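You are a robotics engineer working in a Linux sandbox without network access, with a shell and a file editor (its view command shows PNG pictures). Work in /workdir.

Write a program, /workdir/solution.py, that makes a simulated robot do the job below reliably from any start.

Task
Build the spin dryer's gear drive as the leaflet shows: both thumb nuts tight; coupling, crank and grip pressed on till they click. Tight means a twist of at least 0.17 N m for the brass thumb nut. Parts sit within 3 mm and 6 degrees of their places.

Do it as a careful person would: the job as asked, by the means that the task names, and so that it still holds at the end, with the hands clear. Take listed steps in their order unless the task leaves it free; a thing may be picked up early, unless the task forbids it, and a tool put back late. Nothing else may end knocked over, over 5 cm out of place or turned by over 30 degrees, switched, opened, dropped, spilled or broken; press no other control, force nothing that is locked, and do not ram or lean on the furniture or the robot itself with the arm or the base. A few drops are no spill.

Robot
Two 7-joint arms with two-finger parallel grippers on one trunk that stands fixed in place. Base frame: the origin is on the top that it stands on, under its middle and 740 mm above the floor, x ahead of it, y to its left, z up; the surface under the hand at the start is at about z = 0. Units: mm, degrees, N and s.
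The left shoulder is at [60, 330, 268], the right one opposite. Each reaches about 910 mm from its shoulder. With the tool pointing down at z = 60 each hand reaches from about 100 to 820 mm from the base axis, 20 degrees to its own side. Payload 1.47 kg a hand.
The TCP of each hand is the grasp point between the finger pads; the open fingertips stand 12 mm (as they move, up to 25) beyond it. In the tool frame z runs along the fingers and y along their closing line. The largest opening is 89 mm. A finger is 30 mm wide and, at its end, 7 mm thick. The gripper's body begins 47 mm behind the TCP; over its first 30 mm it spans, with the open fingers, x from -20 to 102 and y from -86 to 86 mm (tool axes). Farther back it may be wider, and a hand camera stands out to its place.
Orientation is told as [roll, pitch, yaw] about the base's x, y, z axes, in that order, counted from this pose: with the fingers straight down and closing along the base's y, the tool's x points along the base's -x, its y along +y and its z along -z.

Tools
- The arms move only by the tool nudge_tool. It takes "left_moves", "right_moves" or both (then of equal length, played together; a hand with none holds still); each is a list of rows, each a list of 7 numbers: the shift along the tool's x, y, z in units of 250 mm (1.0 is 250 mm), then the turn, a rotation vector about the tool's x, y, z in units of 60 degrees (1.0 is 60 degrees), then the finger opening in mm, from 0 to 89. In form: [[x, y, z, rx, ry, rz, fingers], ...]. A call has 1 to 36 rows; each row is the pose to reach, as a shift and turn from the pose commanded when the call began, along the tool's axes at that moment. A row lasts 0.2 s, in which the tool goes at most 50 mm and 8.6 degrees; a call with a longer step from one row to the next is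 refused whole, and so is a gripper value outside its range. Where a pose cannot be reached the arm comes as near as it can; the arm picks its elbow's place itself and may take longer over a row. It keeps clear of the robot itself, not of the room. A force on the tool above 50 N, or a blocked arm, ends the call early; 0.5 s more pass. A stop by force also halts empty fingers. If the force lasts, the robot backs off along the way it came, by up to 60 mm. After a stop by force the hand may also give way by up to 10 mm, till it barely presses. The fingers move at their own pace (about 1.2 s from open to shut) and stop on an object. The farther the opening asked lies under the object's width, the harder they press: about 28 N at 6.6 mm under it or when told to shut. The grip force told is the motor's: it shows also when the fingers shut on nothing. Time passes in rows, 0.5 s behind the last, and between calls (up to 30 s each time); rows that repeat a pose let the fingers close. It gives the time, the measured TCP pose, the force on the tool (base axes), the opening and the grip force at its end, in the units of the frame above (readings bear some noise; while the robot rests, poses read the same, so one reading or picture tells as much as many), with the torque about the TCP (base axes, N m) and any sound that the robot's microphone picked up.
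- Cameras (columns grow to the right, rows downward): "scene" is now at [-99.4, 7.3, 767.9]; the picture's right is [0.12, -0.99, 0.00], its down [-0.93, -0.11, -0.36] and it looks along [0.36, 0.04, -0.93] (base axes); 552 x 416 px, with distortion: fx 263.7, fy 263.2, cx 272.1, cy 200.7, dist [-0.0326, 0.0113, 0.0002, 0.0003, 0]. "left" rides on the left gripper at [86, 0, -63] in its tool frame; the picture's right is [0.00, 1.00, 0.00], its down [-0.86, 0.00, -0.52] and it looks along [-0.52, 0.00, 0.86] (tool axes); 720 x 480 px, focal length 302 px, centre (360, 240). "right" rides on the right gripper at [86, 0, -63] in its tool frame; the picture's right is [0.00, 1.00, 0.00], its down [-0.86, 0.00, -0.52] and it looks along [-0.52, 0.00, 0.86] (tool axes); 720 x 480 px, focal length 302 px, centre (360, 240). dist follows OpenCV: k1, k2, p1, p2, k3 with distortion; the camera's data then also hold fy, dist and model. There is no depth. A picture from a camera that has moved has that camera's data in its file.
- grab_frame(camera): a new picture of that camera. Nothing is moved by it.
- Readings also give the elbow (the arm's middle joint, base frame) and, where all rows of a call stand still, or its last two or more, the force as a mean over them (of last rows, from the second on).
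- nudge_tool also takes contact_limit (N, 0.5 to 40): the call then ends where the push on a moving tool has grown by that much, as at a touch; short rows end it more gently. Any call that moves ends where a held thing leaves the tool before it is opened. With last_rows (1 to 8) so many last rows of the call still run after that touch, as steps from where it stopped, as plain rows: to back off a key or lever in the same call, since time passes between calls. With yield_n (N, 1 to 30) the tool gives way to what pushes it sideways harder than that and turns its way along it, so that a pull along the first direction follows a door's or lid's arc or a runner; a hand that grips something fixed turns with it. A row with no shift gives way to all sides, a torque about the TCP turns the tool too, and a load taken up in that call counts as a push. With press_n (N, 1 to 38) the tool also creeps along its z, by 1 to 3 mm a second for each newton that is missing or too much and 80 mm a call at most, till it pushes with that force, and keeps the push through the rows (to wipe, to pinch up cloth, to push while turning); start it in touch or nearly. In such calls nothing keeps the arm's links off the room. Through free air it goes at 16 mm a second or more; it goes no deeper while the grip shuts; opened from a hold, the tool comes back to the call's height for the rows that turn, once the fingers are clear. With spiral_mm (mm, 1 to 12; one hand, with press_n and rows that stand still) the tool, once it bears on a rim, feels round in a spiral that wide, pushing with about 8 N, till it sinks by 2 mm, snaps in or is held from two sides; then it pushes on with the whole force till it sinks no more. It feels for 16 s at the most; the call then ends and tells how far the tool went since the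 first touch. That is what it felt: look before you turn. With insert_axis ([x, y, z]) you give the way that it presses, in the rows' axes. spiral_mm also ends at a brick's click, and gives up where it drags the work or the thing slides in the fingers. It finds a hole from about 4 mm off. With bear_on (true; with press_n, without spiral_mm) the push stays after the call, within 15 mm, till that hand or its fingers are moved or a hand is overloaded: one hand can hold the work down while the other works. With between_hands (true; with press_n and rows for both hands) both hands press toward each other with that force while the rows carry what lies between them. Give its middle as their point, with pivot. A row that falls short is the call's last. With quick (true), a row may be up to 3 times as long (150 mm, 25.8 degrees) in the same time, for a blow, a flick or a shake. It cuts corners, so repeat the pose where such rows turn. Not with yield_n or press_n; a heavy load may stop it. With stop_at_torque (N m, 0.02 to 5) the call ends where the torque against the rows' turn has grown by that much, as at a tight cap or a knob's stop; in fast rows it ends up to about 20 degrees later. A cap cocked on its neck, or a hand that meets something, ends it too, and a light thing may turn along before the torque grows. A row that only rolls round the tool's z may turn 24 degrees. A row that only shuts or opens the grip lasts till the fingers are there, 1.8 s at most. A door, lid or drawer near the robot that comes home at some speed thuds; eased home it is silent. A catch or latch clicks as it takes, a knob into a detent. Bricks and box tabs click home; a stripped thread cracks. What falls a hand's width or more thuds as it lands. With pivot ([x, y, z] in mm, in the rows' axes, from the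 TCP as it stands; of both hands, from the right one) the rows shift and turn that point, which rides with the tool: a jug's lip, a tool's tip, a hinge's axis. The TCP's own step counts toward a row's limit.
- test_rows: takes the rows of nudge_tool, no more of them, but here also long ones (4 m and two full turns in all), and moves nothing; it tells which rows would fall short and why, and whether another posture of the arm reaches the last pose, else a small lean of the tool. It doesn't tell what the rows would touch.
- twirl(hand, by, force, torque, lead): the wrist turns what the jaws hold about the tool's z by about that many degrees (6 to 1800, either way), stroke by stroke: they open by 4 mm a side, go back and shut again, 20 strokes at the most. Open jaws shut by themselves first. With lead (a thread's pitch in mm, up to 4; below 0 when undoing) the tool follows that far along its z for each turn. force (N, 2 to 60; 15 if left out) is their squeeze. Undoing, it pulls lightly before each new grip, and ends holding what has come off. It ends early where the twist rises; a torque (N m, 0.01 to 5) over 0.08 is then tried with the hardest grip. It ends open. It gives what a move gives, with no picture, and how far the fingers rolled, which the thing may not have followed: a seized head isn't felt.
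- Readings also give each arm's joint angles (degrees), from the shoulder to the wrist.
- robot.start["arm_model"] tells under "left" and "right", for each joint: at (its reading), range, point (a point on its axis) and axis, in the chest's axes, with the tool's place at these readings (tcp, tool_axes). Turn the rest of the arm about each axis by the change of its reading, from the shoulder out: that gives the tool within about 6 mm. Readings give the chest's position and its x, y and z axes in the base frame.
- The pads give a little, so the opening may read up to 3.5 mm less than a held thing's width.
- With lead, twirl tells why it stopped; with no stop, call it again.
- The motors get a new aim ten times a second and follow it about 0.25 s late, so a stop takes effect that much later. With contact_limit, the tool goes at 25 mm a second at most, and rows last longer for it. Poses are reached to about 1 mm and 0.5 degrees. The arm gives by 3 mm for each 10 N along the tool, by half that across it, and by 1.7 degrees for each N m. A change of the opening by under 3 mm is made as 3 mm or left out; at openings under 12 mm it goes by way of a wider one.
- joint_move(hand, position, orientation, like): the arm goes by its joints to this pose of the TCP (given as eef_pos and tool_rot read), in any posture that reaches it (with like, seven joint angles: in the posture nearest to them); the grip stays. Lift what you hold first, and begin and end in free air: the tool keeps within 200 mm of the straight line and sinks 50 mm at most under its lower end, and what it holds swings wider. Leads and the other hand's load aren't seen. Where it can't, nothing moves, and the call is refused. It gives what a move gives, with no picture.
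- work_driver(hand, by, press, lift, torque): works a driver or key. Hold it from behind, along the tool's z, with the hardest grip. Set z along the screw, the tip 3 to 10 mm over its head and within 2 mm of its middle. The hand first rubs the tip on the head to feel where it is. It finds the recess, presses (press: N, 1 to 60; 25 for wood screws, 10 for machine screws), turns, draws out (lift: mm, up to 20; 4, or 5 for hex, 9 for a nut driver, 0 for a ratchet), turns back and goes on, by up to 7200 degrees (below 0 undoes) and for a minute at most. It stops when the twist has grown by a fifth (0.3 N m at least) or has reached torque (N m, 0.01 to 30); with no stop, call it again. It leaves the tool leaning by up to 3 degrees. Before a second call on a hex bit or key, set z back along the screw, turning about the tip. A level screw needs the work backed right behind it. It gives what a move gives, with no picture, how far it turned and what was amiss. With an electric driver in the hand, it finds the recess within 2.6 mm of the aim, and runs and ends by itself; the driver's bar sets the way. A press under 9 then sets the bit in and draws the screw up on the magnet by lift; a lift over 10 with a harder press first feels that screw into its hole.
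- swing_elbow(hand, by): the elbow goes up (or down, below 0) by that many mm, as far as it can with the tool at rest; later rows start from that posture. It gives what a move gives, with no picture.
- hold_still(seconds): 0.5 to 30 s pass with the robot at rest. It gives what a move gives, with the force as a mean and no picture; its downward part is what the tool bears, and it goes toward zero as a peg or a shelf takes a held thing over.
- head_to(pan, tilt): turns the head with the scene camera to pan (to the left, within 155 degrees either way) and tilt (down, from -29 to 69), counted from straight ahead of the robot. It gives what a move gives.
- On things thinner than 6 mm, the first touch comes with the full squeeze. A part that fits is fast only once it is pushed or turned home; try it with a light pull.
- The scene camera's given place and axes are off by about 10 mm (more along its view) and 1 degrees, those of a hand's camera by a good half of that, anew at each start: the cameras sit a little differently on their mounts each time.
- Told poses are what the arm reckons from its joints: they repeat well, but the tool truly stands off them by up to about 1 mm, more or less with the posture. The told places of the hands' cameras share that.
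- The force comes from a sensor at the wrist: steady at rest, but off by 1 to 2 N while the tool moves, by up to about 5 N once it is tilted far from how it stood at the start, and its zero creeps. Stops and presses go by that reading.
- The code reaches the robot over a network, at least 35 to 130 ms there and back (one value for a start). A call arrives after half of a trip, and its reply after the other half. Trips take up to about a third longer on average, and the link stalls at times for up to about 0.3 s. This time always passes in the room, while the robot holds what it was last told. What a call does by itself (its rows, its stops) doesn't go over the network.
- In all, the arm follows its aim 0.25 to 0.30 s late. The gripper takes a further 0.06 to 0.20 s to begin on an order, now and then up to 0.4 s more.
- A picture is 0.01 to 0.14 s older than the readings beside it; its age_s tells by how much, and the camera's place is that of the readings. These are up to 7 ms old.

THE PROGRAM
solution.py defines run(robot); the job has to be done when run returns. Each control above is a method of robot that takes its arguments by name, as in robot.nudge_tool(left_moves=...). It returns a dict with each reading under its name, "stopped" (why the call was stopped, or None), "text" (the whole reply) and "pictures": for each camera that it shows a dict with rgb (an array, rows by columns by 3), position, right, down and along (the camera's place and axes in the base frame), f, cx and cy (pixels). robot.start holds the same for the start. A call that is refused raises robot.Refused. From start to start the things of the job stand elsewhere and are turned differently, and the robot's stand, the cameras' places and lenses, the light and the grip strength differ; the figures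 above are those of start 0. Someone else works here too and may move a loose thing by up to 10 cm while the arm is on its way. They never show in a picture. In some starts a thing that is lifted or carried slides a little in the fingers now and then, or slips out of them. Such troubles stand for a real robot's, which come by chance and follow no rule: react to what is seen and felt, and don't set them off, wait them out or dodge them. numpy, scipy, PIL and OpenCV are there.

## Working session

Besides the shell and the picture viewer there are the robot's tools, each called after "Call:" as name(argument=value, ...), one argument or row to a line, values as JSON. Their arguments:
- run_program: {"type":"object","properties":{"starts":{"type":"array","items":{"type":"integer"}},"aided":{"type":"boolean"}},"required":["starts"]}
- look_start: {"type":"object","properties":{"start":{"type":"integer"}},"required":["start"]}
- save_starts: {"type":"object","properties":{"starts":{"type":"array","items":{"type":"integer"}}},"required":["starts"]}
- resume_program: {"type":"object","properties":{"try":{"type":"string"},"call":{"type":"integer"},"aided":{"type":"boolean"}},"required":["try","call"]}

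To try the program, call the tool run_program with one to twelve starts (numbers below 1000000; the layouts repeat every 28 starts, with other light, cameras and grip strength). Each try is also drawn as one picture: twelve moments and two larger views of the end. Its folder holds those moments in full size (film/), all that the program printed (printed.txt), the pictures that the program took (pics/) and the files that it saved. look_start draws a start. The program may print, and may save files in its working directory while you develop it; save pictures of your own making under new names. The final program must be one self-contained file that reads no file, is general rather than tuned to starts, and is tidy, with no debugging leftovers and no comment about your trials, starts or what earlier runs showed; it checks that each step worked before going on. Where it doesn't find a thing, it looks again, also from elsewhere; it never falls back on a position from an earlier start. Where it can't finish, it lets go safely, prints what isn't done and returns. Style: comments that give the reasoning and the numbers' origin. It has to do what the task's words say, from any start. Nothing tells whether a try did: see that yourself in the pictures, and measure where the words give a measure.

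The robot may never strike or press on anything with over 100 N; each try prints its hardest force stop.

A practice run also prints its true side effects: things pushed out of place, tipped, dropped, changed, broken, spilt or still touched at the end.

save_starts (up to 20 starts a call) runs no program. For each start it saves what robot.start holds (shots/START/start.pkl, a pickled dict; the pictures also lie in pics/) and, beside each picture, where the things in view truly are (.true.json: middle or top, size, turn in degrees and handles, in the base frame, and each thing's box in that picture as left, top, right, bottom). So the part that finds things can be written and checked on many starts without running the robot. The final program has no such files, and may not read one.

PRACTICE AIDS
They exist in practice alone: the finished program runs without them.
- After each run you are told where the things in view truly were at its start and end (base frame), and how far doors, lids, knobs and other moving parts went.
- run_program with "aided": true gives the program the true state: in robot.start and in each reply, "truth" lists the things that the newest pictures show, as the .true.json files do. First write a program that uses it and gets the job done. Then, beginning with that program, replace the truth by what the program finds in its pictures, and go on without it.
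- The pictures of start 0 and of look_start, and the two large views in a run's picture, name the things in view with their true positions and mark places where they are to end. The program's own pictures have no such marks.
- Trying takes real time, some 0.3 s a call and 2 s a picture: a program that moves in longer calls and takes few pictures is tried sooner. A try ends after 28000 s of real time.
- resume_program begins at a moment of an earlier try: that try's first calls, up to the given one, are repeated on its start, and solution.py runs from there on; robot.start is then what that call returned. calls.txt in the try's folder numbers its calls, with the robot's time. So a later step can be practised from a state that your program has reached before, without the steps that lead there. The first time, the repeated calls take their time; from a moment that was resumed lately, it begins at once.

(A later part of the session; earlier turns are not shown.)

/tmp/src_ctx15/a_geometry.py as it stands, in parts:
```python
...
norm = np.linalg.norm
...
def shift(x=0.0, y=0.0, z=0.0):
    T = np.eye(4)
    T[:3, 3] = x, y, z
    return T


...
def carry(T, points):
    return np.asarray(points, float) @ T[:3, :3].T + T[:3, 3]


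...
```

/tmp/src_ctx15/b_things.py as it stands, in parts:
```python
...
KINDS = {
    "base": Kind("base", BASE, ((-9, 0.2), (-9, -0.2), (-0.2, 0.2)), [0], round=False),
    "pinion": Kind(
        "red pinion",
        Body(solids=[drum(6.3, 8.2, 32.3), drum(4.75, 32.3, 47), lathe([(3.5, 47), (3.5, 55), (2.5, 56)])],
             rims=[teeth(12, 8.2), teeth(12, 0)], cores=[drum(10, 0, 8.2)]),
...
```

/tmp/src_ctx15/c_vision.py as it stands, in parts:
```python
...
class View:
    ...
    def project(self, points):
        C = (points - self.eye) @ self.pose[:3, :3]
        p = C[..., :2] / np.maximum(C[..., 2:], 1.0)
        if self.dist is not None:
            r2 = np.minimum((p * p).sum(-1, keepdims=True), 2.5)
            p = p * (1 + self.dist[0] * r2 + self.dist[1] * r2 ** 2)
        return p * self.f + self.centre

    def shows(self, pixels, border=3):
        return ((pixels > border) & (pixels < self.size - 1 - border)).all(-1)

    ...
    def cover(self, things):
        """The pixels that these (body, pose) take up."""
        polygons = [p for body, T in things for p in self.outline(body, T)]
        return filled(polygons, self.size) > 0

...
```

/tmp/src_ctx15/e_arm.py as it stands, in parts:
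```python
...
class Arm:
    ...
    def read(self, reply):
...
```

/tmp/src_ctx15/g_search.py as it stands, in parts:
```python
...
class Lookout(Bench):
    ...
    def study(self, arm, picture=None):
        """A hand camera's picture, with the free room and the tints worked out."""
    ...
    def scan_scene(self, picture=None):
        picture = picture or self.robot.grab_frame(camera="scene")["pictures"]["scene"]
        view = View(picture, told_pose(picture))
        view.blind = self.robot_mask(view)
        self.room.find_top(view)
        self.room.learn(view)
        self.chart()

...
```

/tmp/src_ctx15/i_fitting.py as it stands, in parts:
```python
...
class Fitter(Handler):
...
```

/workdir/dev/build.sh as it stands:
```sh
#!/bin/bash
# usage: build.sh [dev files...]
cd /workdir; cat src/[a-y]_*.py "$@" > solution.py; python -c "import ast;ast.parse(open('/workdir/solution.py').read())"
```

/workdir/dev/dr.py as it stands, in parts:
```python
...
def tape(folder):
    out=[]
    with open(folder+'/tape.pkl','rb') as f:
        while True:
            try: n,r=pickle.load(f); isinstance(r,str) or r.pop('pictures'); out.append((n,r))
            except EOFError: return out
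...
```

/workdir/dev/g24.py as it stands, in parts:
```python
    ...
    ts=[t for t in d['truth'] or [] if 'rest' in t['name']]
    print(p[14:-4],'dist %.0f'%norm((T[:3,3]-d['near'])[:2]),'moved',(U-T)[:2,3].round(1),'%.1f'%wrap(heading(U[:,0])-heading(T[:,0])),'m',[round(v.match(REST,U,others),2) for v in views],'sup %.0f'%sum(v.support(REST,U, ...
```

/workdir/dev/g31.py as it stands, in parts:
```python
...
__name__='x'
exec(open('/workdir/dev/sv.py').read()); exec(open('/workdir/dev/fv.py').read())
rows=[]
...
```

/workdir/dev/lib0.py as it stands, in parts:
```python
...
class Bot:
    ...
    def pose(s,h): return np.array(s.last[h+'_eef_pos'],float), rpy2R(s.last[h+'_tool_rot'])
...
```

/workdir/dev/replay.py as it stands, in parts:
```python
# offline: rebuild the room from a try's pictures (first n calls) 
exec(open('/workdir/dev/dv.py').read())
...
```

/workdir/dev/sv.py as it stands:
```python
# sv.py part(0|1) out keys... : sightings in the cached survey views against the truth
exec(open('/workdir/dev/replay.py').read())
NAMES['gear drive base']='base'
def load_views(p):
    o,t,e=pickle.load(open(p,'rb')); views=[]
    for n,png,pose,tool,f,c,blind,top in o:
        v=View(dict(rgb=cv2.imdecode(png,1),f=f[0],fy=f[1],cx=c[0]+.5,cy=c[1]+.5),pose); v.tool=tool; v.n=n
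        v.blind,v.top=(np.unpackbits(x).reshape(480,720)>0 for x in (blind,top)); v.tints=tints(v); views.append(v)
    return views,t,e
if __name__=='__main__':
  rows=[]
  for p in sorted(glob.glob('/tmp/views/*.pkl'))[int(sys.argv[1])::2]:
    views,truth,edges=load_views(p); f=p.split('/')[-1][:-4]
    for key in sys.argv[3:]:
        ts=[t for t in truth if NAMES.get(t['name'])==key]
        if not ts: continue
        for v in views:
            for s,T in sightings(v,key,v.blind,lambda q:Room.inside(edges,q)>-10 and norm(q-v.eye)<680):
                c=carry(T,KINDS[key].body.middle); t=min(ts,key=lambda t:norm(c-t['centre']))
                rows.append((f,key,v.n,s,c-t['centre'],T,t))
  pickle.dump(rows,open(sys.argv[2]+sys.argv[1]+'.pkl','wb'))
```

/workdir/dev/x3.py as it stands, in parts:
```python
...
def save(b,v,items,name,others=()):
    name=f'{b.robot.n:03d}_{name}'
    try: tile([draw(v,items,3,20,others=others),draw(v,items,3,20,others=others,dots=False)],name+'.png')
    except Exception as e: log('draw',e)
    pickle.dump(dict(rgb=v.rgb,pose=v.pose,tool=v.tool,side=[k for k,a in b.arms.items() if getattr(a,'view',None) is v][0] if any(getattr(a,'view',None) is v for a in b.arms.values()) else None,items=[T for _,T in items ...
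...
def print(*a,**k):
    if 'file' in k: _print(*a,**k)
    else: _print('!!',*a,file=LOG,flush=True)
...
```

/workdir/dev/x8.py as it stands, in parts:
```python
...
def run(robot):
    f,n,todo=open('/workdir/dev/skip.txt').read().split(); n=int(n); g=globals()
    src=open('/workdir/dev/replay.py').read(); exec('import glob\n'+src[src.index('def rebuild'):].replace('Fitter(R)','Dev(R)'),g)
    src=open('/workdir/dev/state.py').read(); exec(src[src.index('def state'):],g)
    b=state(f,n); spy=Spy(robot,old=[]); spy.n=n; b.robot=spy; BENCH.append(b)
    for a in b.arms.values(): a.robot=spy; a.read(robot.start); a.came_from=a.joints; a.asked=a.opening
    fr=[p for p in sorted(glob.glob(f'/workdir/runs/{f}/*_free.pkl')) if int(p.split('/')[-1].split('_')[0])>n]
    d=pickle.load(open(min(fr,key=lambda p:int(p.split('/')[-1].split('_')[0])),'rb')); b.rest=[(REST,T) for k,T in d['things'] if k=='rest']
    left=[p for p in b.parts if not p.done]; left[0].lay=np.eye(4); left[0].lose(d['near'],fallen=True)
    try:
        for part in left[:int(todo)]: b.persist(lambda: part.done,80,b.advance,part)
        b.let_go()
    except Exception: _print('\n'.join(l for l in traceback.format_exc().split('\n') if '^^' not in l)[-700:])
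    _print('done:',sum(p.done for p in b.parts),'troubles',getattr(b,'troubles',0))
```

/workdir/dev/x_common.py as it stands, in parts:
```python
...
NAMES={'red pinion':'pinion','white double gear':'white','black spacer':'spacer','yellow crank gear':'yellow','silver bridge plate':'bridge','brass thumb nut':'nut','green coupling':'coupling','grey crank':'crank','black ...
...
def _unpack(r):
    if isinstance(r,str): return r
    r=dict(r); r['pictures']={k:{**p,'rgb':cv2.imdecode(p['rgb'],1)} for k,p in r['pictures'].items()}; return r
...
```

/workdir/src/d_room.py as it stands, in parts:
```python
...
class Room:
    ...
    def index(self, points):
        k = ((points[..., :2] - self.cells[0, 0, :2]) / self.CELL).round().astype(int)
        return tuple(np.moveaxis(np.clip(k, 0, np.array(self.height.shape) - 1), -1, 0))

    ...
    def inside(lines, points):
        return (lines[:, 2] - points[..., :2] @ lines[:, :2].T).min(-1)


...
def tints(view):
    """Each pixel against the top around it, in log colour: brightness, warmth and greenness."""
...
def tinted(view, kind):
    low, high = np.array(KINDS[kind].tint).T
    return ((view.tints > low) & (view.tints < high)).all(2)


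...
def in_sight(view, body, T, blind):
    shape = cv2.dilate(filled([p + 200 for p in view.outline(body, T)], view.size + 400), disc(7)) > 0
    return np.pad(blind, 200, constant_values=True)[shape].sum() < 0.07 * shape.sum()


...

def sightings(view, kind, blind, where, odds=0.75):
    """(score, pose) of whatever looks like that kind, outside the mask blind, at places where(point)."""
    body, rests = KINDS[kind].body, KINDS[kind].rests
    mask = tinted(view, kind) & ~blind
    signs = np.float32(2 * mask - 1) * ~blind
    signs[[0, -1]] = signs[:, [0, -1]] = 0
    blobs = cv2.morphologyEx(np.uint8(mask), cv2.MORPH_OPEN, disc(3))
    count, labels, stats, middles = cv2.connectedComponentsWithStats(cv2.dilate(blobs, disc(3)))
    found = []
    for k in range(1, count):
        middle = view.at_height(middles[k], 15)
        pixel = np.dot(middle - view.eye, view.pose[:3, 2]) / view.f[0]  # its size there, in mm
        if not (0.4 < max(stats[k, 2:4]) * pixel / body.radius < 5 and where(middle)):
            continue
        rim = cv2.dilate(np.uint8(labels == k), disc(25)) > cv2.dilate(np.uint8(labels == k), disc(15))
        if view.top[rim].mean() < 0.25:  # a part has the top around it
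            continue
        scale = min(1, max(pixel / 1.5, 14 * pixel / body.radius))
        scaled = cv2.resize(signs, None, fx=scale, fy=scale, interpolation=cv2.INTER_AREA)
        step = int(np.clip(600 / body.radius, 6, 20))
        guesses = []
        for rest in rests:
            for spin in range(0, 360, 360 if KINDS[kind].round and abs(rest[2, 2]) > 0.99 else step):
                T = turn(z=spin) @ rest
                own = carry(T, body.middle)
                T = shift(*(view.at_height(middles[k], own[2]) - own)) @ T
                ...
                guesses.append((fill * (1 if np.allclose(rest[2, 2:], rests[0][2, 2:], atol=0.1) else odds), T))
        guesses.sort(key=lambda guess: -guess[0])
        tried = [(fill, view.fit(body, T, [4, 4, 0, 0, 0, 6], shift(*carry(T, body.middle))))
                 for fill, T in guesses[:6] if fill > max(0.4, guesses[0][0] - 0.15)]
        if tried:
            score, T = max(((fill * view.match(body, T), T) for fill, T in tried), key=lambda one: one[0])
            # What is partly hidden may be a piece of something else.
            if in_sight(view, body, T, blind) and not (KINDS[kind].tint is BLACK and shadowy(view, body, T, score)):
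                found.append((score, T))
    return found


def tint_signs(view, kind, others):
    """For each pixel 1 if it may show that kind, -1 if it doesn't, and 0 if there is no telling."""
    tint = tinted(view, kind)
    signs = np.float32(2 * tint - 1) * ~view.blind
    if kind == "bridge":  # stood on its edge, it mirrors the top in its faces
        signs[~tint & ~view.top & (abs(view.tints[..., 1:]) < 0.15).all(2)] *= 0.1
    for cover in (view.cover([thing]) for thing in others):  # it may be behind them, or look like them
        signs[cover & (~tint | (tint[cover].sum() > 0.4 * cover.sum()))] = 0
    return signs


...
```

View /workdir/runs/050_start215/film.png

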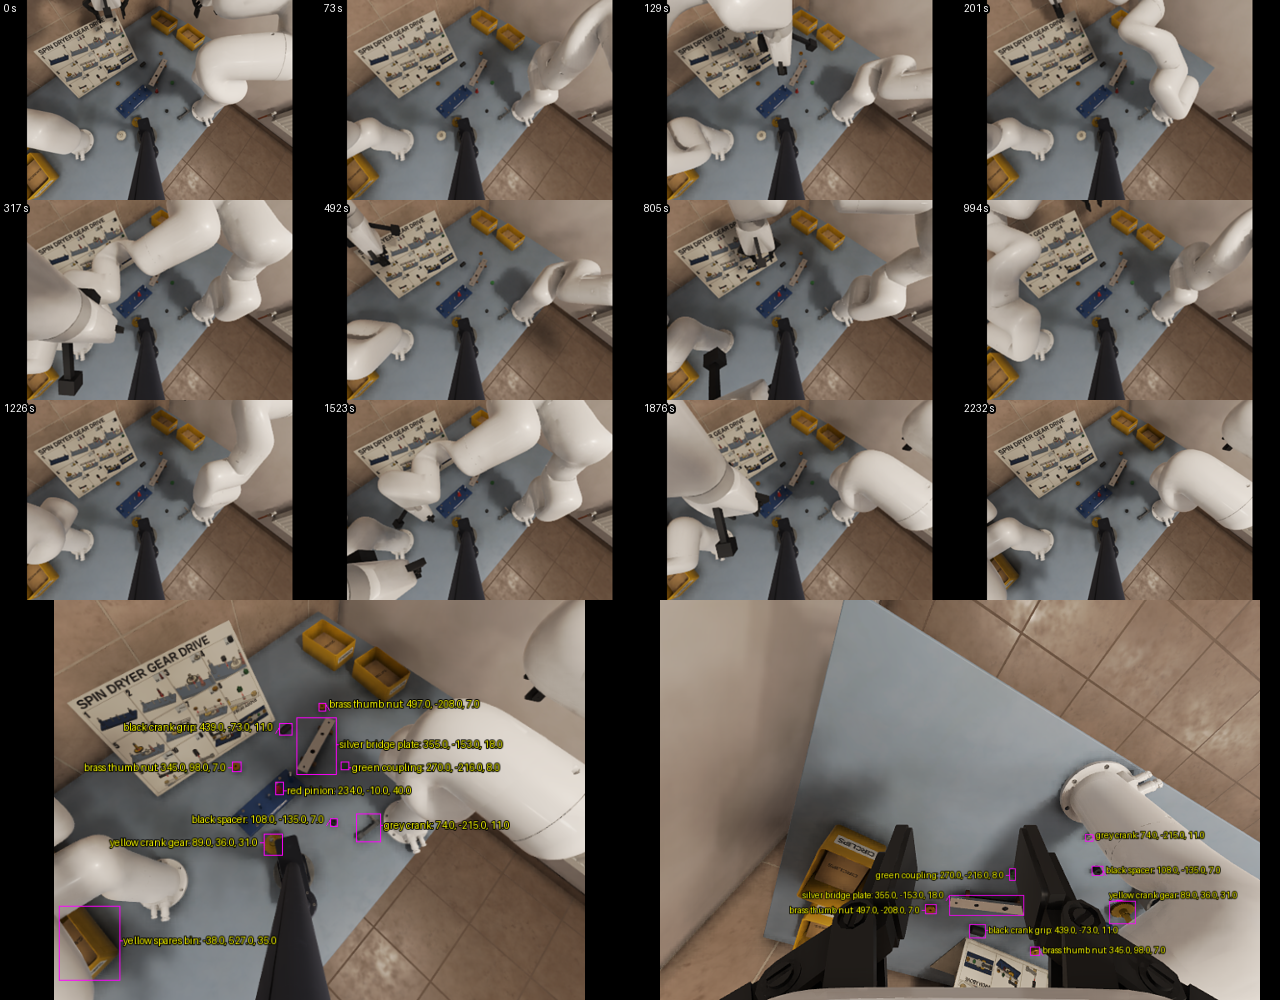

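```bash
cd /workdir; cp solution.py /tmp/solution_049.py; cat src/f_bench.py; grep -n "left the tool" runs/050_start215/calls.txt | cut -c1-300; sed -n 1,6p runs/050_start215/calls.txt | cut -c1-250
```

```text
# ---------------------------------------------------------------------------------------------
# The bench: what stands where, and safe ways for the arms between it
# ---------------------------------------------------------------------------------------------

class Part:
    def __init__(self, key):
        self.key, self.kind, self.body = key, KINDS[key], KINDS[key].body
        self.pose = None  # None while it is in a hand or not found
        self.trail = []  # where it was, or seemed to be, since it was last taken or set down
        self.stations = []  # where it has been set down
        self.circled = []  # the places that were looked at from all round since it was lost
        self.lay = None  # its pose when it was last taken
        self.fallen = False  # whether it may have come to rest in an unusual way
        self.placed = False  # whether it is on its pin
        self.done = False
        self.attempts = 0  # at mounting it, since it was last taken
        self.axis_votes = np.zeros(3)  # which way its axis points, by the looks since it was last lost or taken
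        self.votes = 0j  # how its mark is turned on the base: one pitch is a full turn of this number

    @property
    def last_place(self):
        return self.trail[-1] if self.trail else None

    @property
    def telling(self):
        """The edges by which it is known from above: of the bridge its holes, unless it stands on its edge."""
        on_edge = abs(self.pose[2, 1]) > 0.9 and self.pose[2, 3] < 25
        return HOLES if self.key == "bridge" and not on_edge else self.body

    def lose(self, place, fallen=False):
        self.trail.append(np.array(place))
        self.pose, self.placed, self.fallen = None, False, self.fallen or fallen
        self.circled, self.axis_votes = [], np.zeros(3)


def above(T, by):
    """Backed off from a tool pose, half way between straight up and back along the fingers."""
    way = np.array([0, 0, 1]) - T[:3, 2]
    return shift(*by * way / norm(way)) @ T


def distance(a, b):
    """Between postures, in degrees of the shoulder's swing; the wrist's joints move less bulk."""
    return norm((a - b) * [1, 1, 1, 0.7, 0.4, 0.4, 0.25], axis=-1)


def sweep(corners):
    """Postures every 2 degrees along a way by the joints."""
    return np.vstack([np.linspace(a, b, int(distance(a, b) / 2) + 2) for a, b in zip(corners, corners[1:])])


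def road_map(side):
    """A lattice of postures with the fingers down, and the links between neighbours."""
    reaches, heights = (190, 250, 330, 430, 540, 640), (150, 210, 280, 350, 420)
    ahead, _ = postures(side, [shift(*SHOULDER[side][:2]) @ shift(min(reach, 810 - 0.6 * z), 0, z) @ turn(x=180)
                               for reach in reaches for z in heights])  # high up it reaches less far
    bearings, rolls = range(-168, 169, 12), range(-150, 151, 60)
    nodes = np.array([[bearing, q[1], 0, q[3], 0, q[5], roll] for bearing in bearings for roll in rolls for q in ahead])
    index = np.arange(len(nodes)).reshape(len(bearings), len(rolls), len(reaches), len(heights))
    return nodes, np.vstack([np.c_[np.delete(index, 0, k).ravel(), np.delete(index, -1, k).ravel()] for k in range(4)])


ROADS = {side: road_map(side) for side in SHOULDER}
BUMP = Body(cores=[drum(80, -80, 80, n=12)])  # stands for whatever unseen thing a hand has met


class Bench:
    ROOMY = 25.0  # mm of air that make a way through the room safe; more earns nothing
    RISE = 80.0  # from this far above, the hand comes down to its work in a straight line

    def __init__(self, robot):
        self.robot = robot
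        self.arms = {side: Arm(robot, side) for side in SHOULDER}
        self.room = Room()
        self.base = Part("base")
        self.base_fits = []  # its poses as measured so far
        self.parts = [Part(key) for key in ORDER]
        self.rest = []  # (body, pose) of the bridge's rest, once seen
        self.bumps = []  # (body, pose) of what was met on the way
        self.planned = []  # (body, pose) of parts that are taken to be mounted already, for thinking ahead
        self.sectors = {side: (-180, 180) for side in SHOULDER}  # within which each shoulder swings freely
        self.errand = None  # the (side, tool pose) last set out for
        self.shunned = []  # those that proved hard to get to

    def other(self, arm):
        return self.arms["left" if arm.side == "right" else "right"]

    def loaded_arm(self):
        return next((arm for arm in self.arms.values() if arm.load), None)

    def things(self, but=()):
        found = [(p.body, p.pose) for p in [self.base] + self.parts if p.pose is not None and p not in but]
        return found + self.rest + self.planned

    def hand(self, arm):
        """The balls of a hand as it is now, with its load."""
        balls = hand_balls(max(arm.opening, 12))
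        if arm.load:
            part, held = arm.load
            corners = carry(held, np.vstack([v[::max(1, len(v) // 12)] for v in part.body.lumps]))
            balls = np.vstack([balls, np.c_[corners, np.full(len(corners), 2.0)]])
        return balls

    def air(self, side, Q, hand, but=(), close=False):
        """The air round each ball in each posture; the other arm's column counts, not its links.

        In close work things are known to a millimetre, so air round the fingers counts fourfold.
        """
        middles, radii = arm_balls(side, Q, hand)

        def gaps(things, middles=middles, radii=radii):
            flat = middles.reshape(-1, 3)
            least = np.min([body.distance(carry(inv(T), flat)) for body, T in things], axis=0)
            return least.reshape(middles.shape[:2]) - radii

        air = middles[..., 2] - radii
        # At work the fingertips may all but touch the top; on the way, a part may have been put anywhere.
        air = np.where(radii > 15, 2, 50) * air if close else air - 40
        if self.things(but):
            air = np.minimum(air, gaps(self.things(but)) * (np.where(radii > 15, 2, 4) if close else 1))
        air = np.minimum(air, self.room.distance(middles) - radii)
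        air[:, UPPER_ARM] = np.inf  # it stays above all but the leaflet, and far from that
        air = np.minimum(air, self.room.inside(self.room.walls, middles) - radii)
        air = np.minimum(air, gaps([thing for thing in STAND if thing[0] is not COLUMNS[side]] + self.bumps * (not close)))
        own = norm(middles[:, WRIST, None] - middles[:, None, UPPER_ARM], axis=-1) - radii[UPPER_ARM]
        air[:, WRIST] = np.min([air[:, WRIST], own.min(2) - radii[WRIST],
                                gaps([(COLUMNS[side], np.eye(4))], middles[:, WRIST], radii[WRIST])], axis=0)
        return air

    def find_sectors(self):
        """From the base, how far each arm can swing before the post or a wall leaves it little room."""
        for side, (nodes, _) in ROADS.items():
            tight = np.setdiff1d(nodes[:, 0], nodes[self.air(side, nodes, hand_balls(50)).min(1) > 18, 0])
            ahead = swing_to(side, self.base.pose[:3, 3])
            self.sectors[side] = tight[tight < ahead - 12].max(initial=-180), tight[tight > ahead + 12].min(initial=180)

    def cut_off(self, side, swings):
        return (swings < self.sectors[side][0]) | (swings > self.sectors[side][1])

    def between(self, side, Q, hand, Q_other, hand_other):
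        """The air from each ball of one arm, in each posture, to the other arm in any of its postures."""
        a, ra = arm_balls(side, Q, hand)
        b, rb = arm_balls("left" if side == "right" else "right", Q_other, hand_other)
        gaps = [KDTree(b[:, sized].reshape(-1, 3)).query(a, distance_upper_bound=300)[0] - rb[sized].max()
                for sized in (rb < 10, (rb >= 10) & (rb < 30), (rb >= 30) & (rb < 50), rb >= 50)]
        return np.min(gaps, axis=0) - ra

    def rate(self, side, goals, openings, but=()):
        """The worth of working at each tool pose: about the air there and on the way down, in mm."""
        hand = np.vstack([hand_balls(opening) for opening in np.atleast_1d(openings)])
        Q, reached = postures(side, [above(T, up * self.RISE) for T in goals for up in (0, 0.25, 1)])
        air = np.full(len(Q), -999.0)
        if reached.any():
            air[reached] = self.air(side, Q[reached], hand, but, close=True).min(1)
            # The robot itself keeps its hand 23 mm off its columns.
            middles, radii = arm_balls(side, Q[reached], hand)
            for column in COLUMNS.values():
                gaps = column.distance(middles[:, WRIST].reshape(-1, 3)).reshape(len(middles), -1) - radii[WRIST]
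                air[reached] = np.minimum(air[reached], 2 * (gaps.min(1) - 24))
        air = np.minimum(air.reshape(-1, 3).min(1), self.ROOMY)
        # Prefer joints far from their ends, an arm that isn't stretched and a wrist that is bent.
        ends = np.minimum(Q - LOWEST, HIGHEST - Q)[:, [3, 5, 6]] - [0, 0, 10]
        slack = np.c_[ends, Q[:, 3] - 55, np.abs(Q[:, 5]) - 20].min(1).reshape(-1, 3).min(1)
        ease = np.interp(slack, [-20, 0, 20], [0.1, 0.4, 1]) * np.where(self.cut_off(side, Q[::3, 0]), 0.3, 1)
        worth = np.where(air > 0, air * ease + slack / 100 + 0.3, air)
        for shunned_side, U in self.shunned:
            alike = [side == shunned_side and norm(T[:3, 3] - U[:3, 3]) < 30 and norm(turn_of(inv(U) @ T)) < 35
                     for T in goals]
            worth = np.where(alike, 0.2 * worth - 1, worth)
        return worth

    def route(self, arm, goal=None, parking=None, round_other=True):
        """Postures that lead through free air to the posture goal.

        Or, given what it costs to stay at each posture of the road map, to one of them.
        """
        side, hand, other = arm.side, self.hand(arm), self.other(arm)
        nodes, links = ROADS[side]
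        back, up, first, last = len(nodes) + np.arange(4)  # out of a corner there may be no way but back or up
        raised = postures(side, shift(z=120) @ arm.pose, like=arm.joints)[0]
        nodes = np.vstack([nodes, arm.came_from, raised, arm.joints, arm.joints if goal is None else goal])

        def air_round(Q):
            air = self.air(side, Q, hand)
            if round_other:
                air = np.minimum(air, self.between(side, Q, hand, other.joints, self.hand(other)))
            return air, arm_balls(side, Q, hand)[0]

        ends = list(zip(*air_round(nodes[first:])))

        def toll(Q):
            """The factor on a way's length. Its ends may be tight; away from them each ball is to get clear."""
            air, middles = air_round(Q)
            due = np.min([there - 2 + 0.1 * norm(middles - at, axis=2) for there, at in ends], axis=0)
            lack = (np.minimum(due, self.ROOMY) - air).max(1).clip(0)
            fall = middles[:, -1, 2].clip(150) / 150 if arm.load else 1  # a part that slips from high up bounces far
            return fall ** 2 + (lack / 4) ** 2 + 1e5 * (lack > 18)

        def cost(a, b):
            return toll(sweep(nodes[[a, b]])).max() * distance(nodes[a], nodes[b])

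        if goal is not None and toll(sweep(nodes[first:])).max() < 1.5:
            return nodes[first:]
        tolls = np.r_[toll(nodes[:first]), 1, 1]
        near = [(end, k) for end in (back, up, first, last)[:3 if goal is None else 4]
                for k in np.argsort(distance(nodes[end], nodes[:back]) * tolls[:back])[:20]]
        links = np.vstack([links, near, (back, first), (up, first)])
        costs = tolls[links].max(1) * distance(*nodes[links.T])
        known = np.zeros(len(links), bool)
        if goal is None:
            links = np.vstack([links, np.c_[np.full(back, last), np.arange(back)]])
            costs, known = np.r_[costs, parking + 1], np.r_[known, np.ones(back, bool)]
        number = {frozenset(link): k for k, link in enumerate(links.tolist())}
        while True:  # only the links of the best way are looked at closely
            graph = csr_matrix((costs + 1e-6, links.T), (len(nodes),) * 2)
            total, onward = dijkstra(graph, directed=False, indices=last, return_predecessors=True)
            if total[first] > 2e4:
                raise Blocked(f"the {side} arm finds no free way")
            way = [first]
            while way[-1] != last:
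                way.append(onward[way[-1]])
            used = [number[frozenset(link)] for link in zip(way, way[1:])]
            if known[used].all():
                break
            for k in [k for k in used if not known[k]]:
                costs[k], known[k] = cost(*links[k]), True
        way, run, short = way[:-1] if goal is None else way, np.cumsum(np.r_[0, costs[used]]), [0]
        while short[-1] < len(way) - 1:  # cut the corners that can be cut
            a = short[-1]
            short.append(next(b for b in range(len(way) - 1, a, -1)
                              if b == a + 1 or cost(way[a], way[b]) < run[b] - run[a] + 10))
        return nodes[[way[k] for k in short]]

    def make_room(self, arm, Q, enough=35):
        """Move the other arm out of the way of these postures of arm."""
        idle = self.other(arm)

        def apart(P, Q):
            return self.between(idle.side, P, self.hand(idle), Q, self.hand(arm)).min(1)

        if apart(idle.joints, Q) > enough:
            return
        room = apart(ROADS[idle.side][0], Q[np.linspace(0, len(Q) - 1, 12).astype(int)])
        self.follow(idle, self.route(idle, parking=np.interp(room, [10, 15, 50, 150], [1e5, 3000, 60, 0])))
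        if apart(idle.joints, Q) < 8:
            raise Blocked(f"the {idle.side} arm can't make room")

    def follow(self, arm, route):
        for goal in route[1:]:
            start = arm.joints
            if np.abs(goal - start).max() < 0.5:
                continue
            arm.came_from = start
            # joint_move takes only legs that keep near their straight line.
            legs = int(np.abs((goal - start) / [55, 40, 90, 60, 90, 70, 400]).max()) + 1
            if arm.load:  # in short legs it stays slow, so that a part that slips is not flung away
                legs += int(distance(start, goal) / 8)
            for q in np.linspace(start, goal, legs + 1)[1:]:
                try:
                    arm.joint_move(q)
                except self.robot.Refused:
                    arm.trace(q)
                aim = frames(arm.side, q)[2][0]
                if "force" in (arm.stopped or ""):
                    ahead = (aim - arm.pose)[:3, 3]
                    self.bumps.append((BUMP, shift(*carry(arm.pose, (0, 0, -70)) + 150 * ahead / (norm(ahead) + 1))))
                if arm.stopped or arm.off(aim):
                    raise Blocked(f"the {arm.side} arm did not get there: {arm.stopped or 'out of reach'}")

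    def travel(self, arm, goal, up=0.0):
        """Go through free air to up above goal, with room made for going on down."""
        self.errand = arm.side, goal
        over, there = postures(arm.side, [above(goal, up), goal])[0]
        route = self.route(arm, over, round_other=False)
        try:
            self.make_room(arm, sweep([*route, there]))
        except Blocked:  # the other arm is cornered: it is enough if it clears the goal
            self.make_room(arm, sweep([over, there]), enough=15)
            route = self.route(arm, over)
        self.follow(arm, route)
1 2.8 s nudge_tool
2 4.5 s nudge_tool
3 12.8 s joint_move
4 13.0 s grab_frame
5 17.7 s joint_move
6 17.8 s grab_frame
```

```bash
cd /workdir && dev/build.sh dev/x_common.py dev/x3.py && ls runs/050_start215/pics | wc -l && ls runs/051_start221/pics | tail -8 && tail -12 runs/051_start221/calls.txt && tail -32 runs/051_start223/calls.txt | tr '\n' ';'
```

```text
650
371_left.json
371_left.png
388_right.json
388_right.png
390_right.json
390_right.png
393_right.json
393_right.png
341 720.0 s joint_move
342 720.2 s grab_frame
343 724.8 s nudge_tool
344 724.9 s grab_frame
345 726.4 s nudge_tool
346 727.8 s nudge_tool
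347 727.9 s grab_frame
348 729.7 s nudge_tool
349 731.6 s nudge_tool
350 742.9 s nudge_tool
351 744.2 s nudge_tool
352 746.4 s nudge_tool
522 999.7 s nudge_tool;523 1000.5 s joint_move;524 1000.6 s grab_frame;525 1005.1 s nudge_tool;526 1006.5 s nudge_tool;527 1007.9 s nudge_tool;528 1009.0 s nudge_tool;529 1011.2 s nudge_tool;530 1012.5 s nudge_tool;531 1013.3 s joint_move;532 1013.4 s grab_frame;533 1018.0 s nudge_tool;534 1019.6 s nudge_tool;535 1021.1 s nudge_tool;536 1022.3 s nudge_tool;537 1024.5 s nudge_tool;538 1025.6 s nudge_tool;539 1026.5 s joint_move;540 1026.5 s grab_frame;541 1031.2 s nudge_tool;542 1032.6 s nudge_tool;543 1034.1 s nudge_tool;544 1035.3 s nudge_tool;545 1037.5 s nudge_tool;546 1038.8 s nudge_tool;547 1039.6 s joint_move;548 1039.7 s grab_frame;549 1044.2 s nudge_tool;550 1045.6 s nudge_tool;551 1047.0 s nudge_tool;552 1048.0 s nudge_tool;553 1050.3 s nudge_tool;
```

Call:
run_program(
  starts=[215,221,223],
  aided=true,
)

```text
start 215: the program ran to its end; ended at 1618 s after 859 calls; force stops 0; side effects: none; picture: runs/052_start215/film.png
truly, at the start (base frame, mm): red pinion middle [236.0, -111.0, 28.0], turned 142.0 degrees; white double gear middle [40.0, 128.0, 16.0], turned -156.0 degrees; black spacer middle [108.0, -135.0, 7.0], turned 125.0 degrees; yellow crank gear middle [89.0, 36.0, 31.0], turned 30.0 degrees; silver bridge plate middle [355.0, -153.0, 18.0], turned -40.0 degrees; brass thumb nut middle [497.0, -208.0, 7.0], turned -45.0 degrees; brass thumb nut middle [345.0, 98.0, 7.0], turned 78.0 degrees; green coupling middle [270.0, -216.0, 8.0], turned 53.0 degrees; grey crank middle [74.0, -215.0, 11.0], turned 114.0 degrees; black crank grip middle [439.0, -73.0, 11.0], turned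 122.0 degrees; gear drive leaflet middle [483.0, 182.0, 133.0], turned -65.0 degrees; yellow spares bin middle [563.0, -429.0, 35.0], turned -63.0 degrees; bridge rest middle [357.0, -155.0, 7.0], turned -40.0 degrees
truly, at the end (base frame, mm): red pinion middle [234.0, -10.0, 40.0], turned -15.0 degrees; white double gear middle [216.0, 19.0, 28.0], turned -85.0 degrees; black spacer middle [197.0, 50.0, 17.0], turned 7.0 degrees; yellow crank gear middle [89.0, 36.0, 31.0], turned 30.0 degrees; silver bridge plate middle [355.0, -153.0, 18.0], turned -40.0 degrees; brass thumb nut middle [497.0, -208.0, 7.0], turned -45.0 degrees; brass thumb nut middle [345.0, 98.0, 7.0], turned 78.0 degrees; green coupling middle [270.0, -216.0, 8.0], turned 53.0 degrees; grey crank middle [74.0, -215.0, 11.0], turned 114.0 degrees; black crank grip middle [439.0, -73.0, 11.0], turned 122.0 degrees; bridge rest middle [357.0, -155.0, 7.0], turned -40.0 degrees
done: 3 troubles 10 cpu 245

start 221: the program ran to its end; ended at 982 s after 501 calls; force stops 0; side effects: none; picture: runs/052_start221/film.png
truly, at the start (base frame, mm): red pinion middle [136.0, 165.0, 28.0], turned 12.0 degrees; white double gear middle [221.0, 316.0, 16.0], turned -175.0 degrees; black spacer middle [147.0, 17.0, 7.0], turned 30.0 degrees; yellow crank gear middle [394.0, 305.0, 31.0], turned -154.0 degrees; silver bridge plate middle [290.0, -165.0, 18.0], turned -94.0 degrees; brass thumb nut middle [324.0, 57.0, 7.0], turned -170.0 degrees; brass thumb nut middle [211.0, 233.0, 7.0], turned 39.0 degrees; green coupling middle [381.0, -236.0, 8.0], turned 57.0 degrees; grey crank middle [195.0, -318.0, 11.0], turned 98.0 degrees; black crank grip middle [207.0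, -103.0, 11.0], turned 116.0 degrees; gear drive leaflet middle [547.0, 146.0, 133.0], turned -93.0 degrees; bridge rest middle [290.0, -168.0, 7.0], turned -94.0 degrees; yellow spares bin middle [473.0, -492.0, 35.0], turned -93.0 degrees
truly, at the end (base frame, mm): red pinion middle [227.0, 35.0, 40.0], turned -107.0 degrees; white double gear middle [229.0, 68.0, 28.0], turned 116.0 degrees; yellow crank gear middle [231.0, 105.0, 54.0], turned -34.0 degrees; silver bridge plate middle [230.0, 74.0, 48.0], turned -94.0 degrees; brass thumb nut middle [235.0, 162.0, 58.0], turned -29.0 degrees; brass thumb nut middle [224.0, -13.0, 58.0], turned 104.0 degrees; green coupling middle [227.0, 35.0, 67.0], turned 80.0 degrees; grey crank middle [233.0, 135.0, 93.0], turned -94.0 degrees; black crank grip middle [236.0, 167.0, 105.0], turned 74.0 degrees; gear drive leaflet middle [547.0, 146.0, 133.0], turned -93.0 degrees; bridge rest middle [290.0, -168.0, 7.0], turned -94.0 degrees
done: 10 troubles 0 cpu 96

start 223: the program ran to its end; ended at 1039 s after 538 calls; force stops 0; side effects: none; picture: runs/052_start223/film.png
truly, at the start (base frame, mm): red pinion middle [209.0, -347.0, 28.0], turned 143.0 degrees; white double gear middle [559.0, -95.0, 16.0], turned -93.0 degrees; black spacer middle [354.0, -95.0, 7.0], turned 132.0 degrees; yellow crank gear middle [396.0, -393.0, 31.0], turned 65.0 degrees; silver bridge plate middle [334.0, -648.0, 18.0], turned -101.0 degrees; brass thumb nut middle [187.0, -602.0, 7.0], turned -114.0 degrees; brass thumb nut middle [368.0, -196.0, 7.0], turned 179.0 degrees; green coupling middle [353.0, -501.0, 8.0], turned 36.0 degrees; grey crank middle [272.0, -505.0, 11.0], turned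 119.0 degrees; black crank grip middle [94.0, -734.0, 11.0], turned -81.0 degrees; yellow spares bin middle [417.0, 198.0, 35.0], turned -94.0 degrees; gear drive leaflet middle [588.0, -391.0, 133.0], turned -94.0 degrees; bridge rest middle [333.0, -650.0, 7.0], turned -101.0 degrees; yellow spares bin middle [291.0, -925.0, 35.0], turned -102.0 degrees
truly, at the end (base frame, mm): white double gear middle [299.0, -358.0, 28.0], turned -14.0 degrees; black spacer middle [304.0, -322.0, 17.0], turned 154.0 degrees; yellow crank gear middle [303.0, -322.0, 54.0], turned -95.0 degrees; silver bridge plate middle [300.0, -353.0, 48.0], turned -97.0 degrees; brass thumb nut middle [289.0, -439.0, 58.0], turned 150.0 degrees; brass thumb nut middle [311.0, -264.0, 58.0], turned -137.0 degrees; green coupling middle [295.0, -392.0, 67.0], turned -129.0 degrees; grey crank middle [307.0, -292.0, 93.0], turned -96.0 degrees; black crank grip middle [310.0, -260.0, 105.0], turned 56.0 degrees; gear drive leaflet middle [588.0, -391.0, 133.0], turned -94.0 degrees; yellow spares bin middle [417.0, 198.0, 35.0], turned -94.0 degrees; bridge rest middle [333.0, -650.0, 7.0], turned -101.0 degrees
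done: 10 troubles 1 cpu 120
```

```bash
cd /workdir && cat dev/dv.py; cat > dev/g34.py <<'EOF'
# why a thing is not sighted in a try's search pictures
exec(open('/workdir/dev/replay.py').read())
folder,key,upto=sys.argv[1],sys.argv[2],int(sys.argv[3])
tp=tape('/workdir/runs/'+folder)[:upto]
class R:
    class Refused(Exception): pass
    start=_unpack(tp[0][1])
b=Fitter(R); b.scan_scene(R.start['pictures']['scene'])
for s,a in b.arms.items(): b.study(a,R.start['pictures'][s])
t=[t for t in R.start['truth'] if NAMES.get(t['name'])==key][0]; c=np.array(t['centre']); body=KINDS[key].body; T=shift(*c[:2])
tiles=[]; keep=[]
for n,(name,r) in enumerate(tp[1:],1):
    r=_unpack(r)
    if isinstance(r,str): continue
    if name!='grab_frame':
        for a in b.arms.values(): a.read(r)
        continue
    (cam,p),=r['pictures'].items()
    if cam=='scene': continue
    v=b.study(b.arms[cam],p); px=v.project(c)
    if not v.shows(px,10) or (c-v.eye)@v.pose[:3,2]<50: continue
    cov=v.cover([(body,T)]); tin=tinted(v,key)
    S=[(round(s,2),(U[:2,3]-c[:2]).round()) for s,U in sightings(v,key,v.blind,lambda q:norm(q-c)<80)]
    print(n,cam,'dist %.0f'%norm(c-v.eye),'blind %.2f'%v.blind[cov].mean(),'tinted %.2f'%tin[cov].mean(),'D',np.median(v.tints[cov&~v.blind],axis=0) if (cov&~v.blind).any() else '','insight',in_sight(v,body,T,v.blind),S)
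    x,y=px.astype(int); pad=lambda im:np.pad(im,((60,60),(60,60),(0,0)))[y:y+120,x:x+120]
    ov=v.rgb.copy(); ov[tin]=(255,255,0); ov[v.blind]=ov[v.blind]//2+np.uint8([100,0,0]); ov[v.top&~v.blind]=ov[v.top&~v.blind]//2+np.uint8([0,0,100])
    tiles.append(cv2.putText(cv2.resize(np.hstack([pad(v.rgb),pad(ov)]),None,fx=1.5,fy=1.5),str(n),(3,14),0,.5,(0,255,0),1))
tiles=tiles[:16]; tiles+= [0*tiles[0]]*(-len(tiles)%4)
Image.fromarray(np.vstack([np.hstack(tiles[i:i+4]) for i in range(0,len(tiles),4)])).save('/tmp/a.png')
EOF
python dev/g34.py 052_start215 yellow 90
```

```text
# offline helpers: loads the source modules into one namespace
import glob,pickle,time,sys,os,json
from PIL import Image
for _f in sorted(glob.glob('/workdir/src/[a-y]_*.py')): exec(compile(open(_f).read(),_f,'exec'))
exec(open('/workdir/dev/draw.py').read())
np.set_printoptions(precision=2,suppress=True,linewidth=170)
def toolpose(last,h):
    T=shift(*last[h+'_eef_pos']);T[:3,:3]=Rotation.from_euler('xyz',last[h+'_tool_rot'],degrees=True).as_matrix();return T@TOOL_DOWN
4 left dist 505 blind 0.09 tinted 0.76 D [-0.87  1.31  0.35] insight False []
6 left dist 374 blind 0.00 tinted 0.83 D [-0.67  1.43  0.38] insight True []
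17 left dist 498 blind 0.00 tinted 0.75 D [-0.53  1.43  0.39] insight True []
23 right dist 499 blind 0.00 tinted 0.76 D [-0.95  1.45  0.38] insight True []
46 left dist 475 blind 0.04 tinted 0.75 D [-0.55  1.52  0.43] insight False []
52 left dist 483 blind 0.56 tinted 0.45 D [-0.74  1.49  0.4 ] insight False []
59 right dist 750 blind 1.00 tinted 0.00 D  insight False []
67 right dist 421 blind 0.00 tinted 0.83 D [-0.65  1.56  0.43] insight True []
70 right dist 403 blind 0.00 tinted 0.83 D [-0.7   1.33  0.34] insight True []
81 right dist 451 blind 0.00 tinted 0.82 D [-0.96  1.53  0.42] insight True []
85 right dist 515 blind 0.04 tinted 0.77 D [-1.03  1.53  0.42] insight True []
```

View /tmp/a.png

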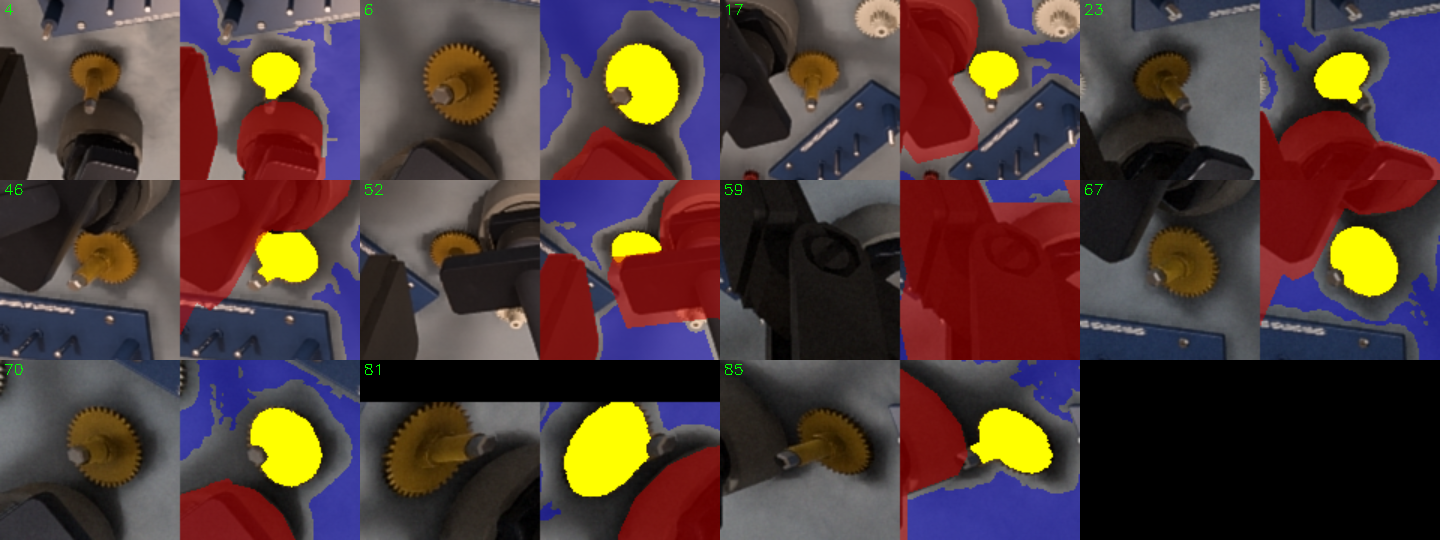

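```bash
cd /workdir && sed -n 1,110p src/d_room.py; grep -ln "/tmp/views" dev/*.py
```

```text
# ---------------------------------------------------------------------------------------------
# The room: wherever a camera sees the bench's top, its line of sight was free
# ---------------------------------------------------------------------------------------------

class Room:
    CELL = 5.0
    SIZE = np.array([1400, 840])  # of the top, as the scene camera shows it
    LEVELS = (0, 25, 50, 80, 120, 170, 220)
    TALL = 280  # what has not been seen may be as tall as the leaflet, the tallest thing here

    def __init__(self):
        self.cells = np.moveaxis(np.mgrid[-600:1100:self.CELL, -1200:1200:self.CELL, :1][..., 0], 0, -1)
        self.height = np.full(self.cells.shape[:2], self.TALL, np.float32)
        self.votes = np.zeros_like(self.height)  # of the pictures, for and against each cell being top
        self.walls = self.edges = np.zeros((0, 3))  # (nx, ny, d): inside while n . p < d
        self.slabs = []

    def find_top(self, view):
        """Set view.top: smooth stretches, outside the mask view.blind, with the colour of the top.

        The top is bluer than walls, floor and leaflet by 0.25 and more in log colour; coloured
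        light moves its own colour by up to 0.25, but gently.
        """
        L = np.log(cv2.GaussianBlur(view.image, (0, 0), 1.4) + 8)
        slope = np.hypot(*(norm(cv2.Sobel(L, -1, *way), axis=2) for way in ((1, 0), (0, 1)))) / 8
        smooth = (slope < 0.035) & ~view.blind
        known = self.height == 0
        if not known.any():  # the robot stands on the top
            known = norm(self.cells - [150, 0, 0], axis=2) < 250
        pixels = view.project(self.cells[known])
        u, v = pixels[view.shows(pixels)].round().astype(int).T
        view.top = np.zeros_like(smooth)
        if smooth[v, u].sum() < 50:
            return
        L = L - np.median(L[v, u][smooth[v, u]], axis=0)
        blue, green = L @ [-2, 1, 1], L @ [-1, 2, -1]
        _, labels, stats, _ = cv2.connectedComponentsWithStats(np.uint8(smooth & (blue > -0.3)), connectivity=4)
        areas = stats[:, cv2.CC_STAT_AREA] / labels.size
        for k in np.nonzero(areas > 0.004)[0][1:]:
            patch = labels == k
            # The leaflet's drawings have the top's colour too, but lie over no known top.
            if np.median(blue[patch]) > -0.15 and abs(np.median(green[patch])) < 0.12 and (
                    areas[k] > 0.04 or patch[v, u].sum() > 20):
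                view.top |= patch

    def learn(self, view):
        pixels = view.project(self.cells)
        shown = view.shows(pixels)
        u, v = pixels[shown].round().astype(int).T
        self.votes[shown] += np.where(view.top, 1, -0.7 * ~view.blind)[v, u]  # less against: things hide the top
        for z in self.LEVELS:
            i, j = np.nonzero(self.height > z)
            pixels = view.project(self.cells[i, j] + [0, 0, z])
            shown = view.shows(pixels)
            u, v = pixels[shown].round().astype(int).T
            free = view.top[v, u]
            self.height[i[shown][free], j[shown][free]] = z

    def outline(self, robot_balls):
        """Work out the top's four edges, and the walls that may rise at them."""
        seen = self.cells[cv2.morphologyEx(np.uint8(self.votes > 0), cv2.MORPH_OPEN, disc(5)) > 0]

        def most_covered(yaw):
            tiles = (carry(turn(z=yaw), seen)[:, :2] // 20).astype(int) + 90
            counts = np.bincount(tiles @ [180, 1], minlength=180 ** 2).reshape(180, 180)
            middle = divmod(uniform_filter(counts / 1.0, self.SIZE // 20 + 1, mode="constant").argmax(), 180)
            return seen[(abs(tiles - middle) <= self.SIZE // 40).all(1), :2]

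        # In bright light a pale wall can pass for the top, so only as much counts as the top can cover.
        top = max(map(most_covered, range(0, 180, 2)), key=len)
        corners = cv2.boxPoints(cv2.minAreaRect(top.astype(np.float32))).astype(float)
        self.middle = np.r_[corners.mean(0), 0]
        out = (corners + np.roll(corners, 1, 0)) / 2 - self.middle[:2]
        normals = out / norm(out, axis=1, keepdims=True)
        self.edges = np.c_[normals, np.zeros(4)]
        for edge, (x, y) in zip(self.edges, normals):
            # An edge is where a fifth of the top's strips reach: fewer may be a patch of wall taken for top.
            strips = top @ [-y, x] // 25
            edge[2] = np.percentile([(top[strips == k] @ [x, y]).max() for k in np.unique(strips)], 80)
        # The long side at the robot's back is open. At the others a wall may rise, though not
        # through where the arms stood at the start.
        back = np.argmin(normals[:, 0] / norm(out, axis=1))
        self.front_edge, self.walls = self.edges[back], np.delete(self.edges, back, 0)
        middles, radii = robot_balls
        self.walls[:, 2] = np.maximum(self.walls[:, 2], (middles[:, :2] @ self.walls[:, :2].T + radii[:, None]).max(0))

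    def chart(self, things):
        """Work out the distances to all that is not one of the known things."""
        for body, T in things:
            near = norm(self.cells - T[:3, 3] * [1, 1, 0], axis=2) < body.radius + norm(body.middle[:2]) + 20
            gaps = [body.distance(carry(inv(T), self.cells[near] + [0, 0, z])) for z in (5, 18)]
            self.height[near] *= np.min(gaps, axis=0) > 15
        height = self.height * (self.inside(self.front_edge[None], self.cells) > 20)
        height *= cv2.morphologyEx(np.uint8(height > 0), cv2.MORPH_OPEN, disc(13))  # narrower is a part or a shadow
        self.slabs = []
        for below, z in zip(self.LEVELS, self.LEVELS[1:] + (self.TALL,)):
            solid = np.uint8(height > below)
            outside, inside = (cv2.distanceTransform(m, cv2.DIST_L2, cv2.DIST_MASK_PRECISE) for m in (1 - solid, solid))
            self.slabs.append((z, (outside - inside) * self.CELL))

    def index(self, points):
        k = ((points[..., :2] - self.cells[0, 0, :2]) / self.CELL).round().astype(int)
        return tuple(np.moveaxis(np.clip(k, 0, np.array(self.height.shape) - 1), -1, 0))

    def distance(self, points):
        """From each point to the nearest obstacle that stands on the top; below 0 inside."""
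        at, gaps = self.index(points), []
        for z, plan in self.slabs:
            beside, over = plan[at], points[..., 2] - z
dev/g31.py
dev/mkviews.py
dev/sv.py
```

```bash
cd /workdir && cat dev/mkviews.py; ls /tmp/views | cut -c1-3 | uniq -c; ls -d runs/04[3-8]* runs/052* | wc -l; df -h /tmp /workdir | tail -2
```

```text
# cache the survey pictures of aided runs as studied views with their truth
exec(open('/workdir/dev/replay.py').read())
os.makedirs('/tmp/views',exist_ok=True)
for f in sorted(glob.glob('/workdir/runs/*/tape.pkl'))[int(sys.argv[1])::2]:
    f=f.split('/')[-2]
    if os.path.exists(f'/tmp/views/{f}.pkl'): continue
    L=open(f'/workdir/runs/{f}/log.txt').read().split('TAKE')[0]; ns=[int(l.split()[0][1:]) for l in L.split('\n') if 'grab_' in l and 'scene' not in l]
    tp=tape('/workdir/runs/'+f)
    if not tp[0][1].get('truth') or not ns: continue
    b=rebuild(f,ns[-1]+1); out=[]
    for n,c in [(0,'left'),(0,'right')]+[(n,None) for n in ns]:
        r=next(r for name,r in tp[:max(n,1)][::-1] if not isinstance(r,str) and 'left_eef_pos' in r)
        for a in b.arms.values(): a.read(r)
        r=_unpack(tp[n][1]); c=c or list(r['pictures'])[0]; v=b.study(b.arms[c],r['pictures'][c])
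        out.append((n or c,cv2.imencode('.png',v.rgb)[1],v.pose,v.tool,v.f,v.centre,np.packbits(v.blind),np.packbits(v.top)))
    truth={}
    for name,r in tp[:ns[-1]+1]:
        if not isinstance(r,str):
            for t in r.get('truth') or []: truth[t['name'],tuple(np.round(np.array(t['centre'])/20))]=t
    pickle.dump((out,list(truth.values()),b.room.edges),open(f'/tmp/views/{f}.pkl','wb'))
      8 031
      6 034
      8 035
      8 036
      4 039
      8 040
     12 041
64
/dev/vda        252G   30G   53G  36% /
/dev/vda        252G   30G   53G  36% /
```

```bash
cd /workdir && sed -i "s#glob.glob('/workdir/runs/\*/tape.pkl')#glob.glob('/workdir/runs/04[34578]*/tape.pkl')+glob.glob('/workdir/runs/05*/tape.pkl')#" dev/mkviews.py && cat > dev/g35.py <<'EOF'
# sightings without the rim test: how much top is round true and false ones
__name__='x'
exec(open('/workdir/dev/sv.py').read())
src=open('/workdir/src/d_room.py').read(); a=src.index('def sightings('); s=src[a:src.index('def tint_signs')]
i=s.index('        rim = '); j=s.index('        scale = min')
s=s[:i]+'''        away = cv2.distanceTransform(np.uint8(labels != k), cv2.DIST_L2, 3)
        rim=(away>7)&(away<=12); wide=(away>7)&(away<=30); hue=(abs(view.tints[...,1:])<[0.13,0.06]).all(2)
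        mm=(away*pixel>8)&(away*pixel<40)
        F=dict(rim=view.top[rim].mean(),rimb=view.top[rim&~blind].mean(),wide=view.top[wide].mean(),wideb=view.top[wide&~blind].mean(),hue=(hue|view.top)[rim&~blind].mean(),mm=view.top[mm&~blind].mean())
        CNT[0]+=1
        if not F['wide']>0.01: continue
        BL.append(F)
'''+s[j:]
s=s.replace('found.append((score, T))','found.append((score, T, F))'); exec(s); CNT=[0]; BL=[]
import warnings; warnings.simplefilter('ignore')
rows=[]; h=int(sys.argv[1])
for p in sorted(glob.glob('/tmp/views/0[45]*.pkl'))[::-1][h::2][:int(sys.argv[2])]:
    views,truth,edges=load_views(p); f=p.split('/')[-1][:-4]
    for key in KINDS:
        ts=[t for t in truth if NAMES.get(t['name'])==key]
        if not ts: continue
        for v in views:
            for sc,T,F in sightings(v,key,v.blind,lambda q:Room.inside(edges,q)>-10 and norm(q-v.eye)<680):
                if sc<0.27: continue
                c=carry(T,KINDS[key].body.middle); t=min(ts,key=lambda t:norm(c-t['centre'])); near=min(truth,key=lambda t:norm((c-t['centre'])[:2]))
                rows.append(dict(f=f,key=key,n=v.n,s=sc,d=norm(c-t['centre']),near=near['name'],dn=norm((c-near['centre'])[:2]),c=c,**F))
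    pickle.dump((rows,BL,CNT),open(f'/tmp/g35_{h}.pkl','wb'))
EOF
(python dev/mkviews.py 0 & python dev/mkviews.py 1; wait) 2>&1 | tail -5; ls /tmp/views | wc -l; (python dev/g35.py 0 30 & python dev/g35.py 1 30; wait) 2>&1 | tail
```

```text
Still running in the background as job /tmp/bash_jobs.1000/56c7d7d81485 (pid 19286).
```

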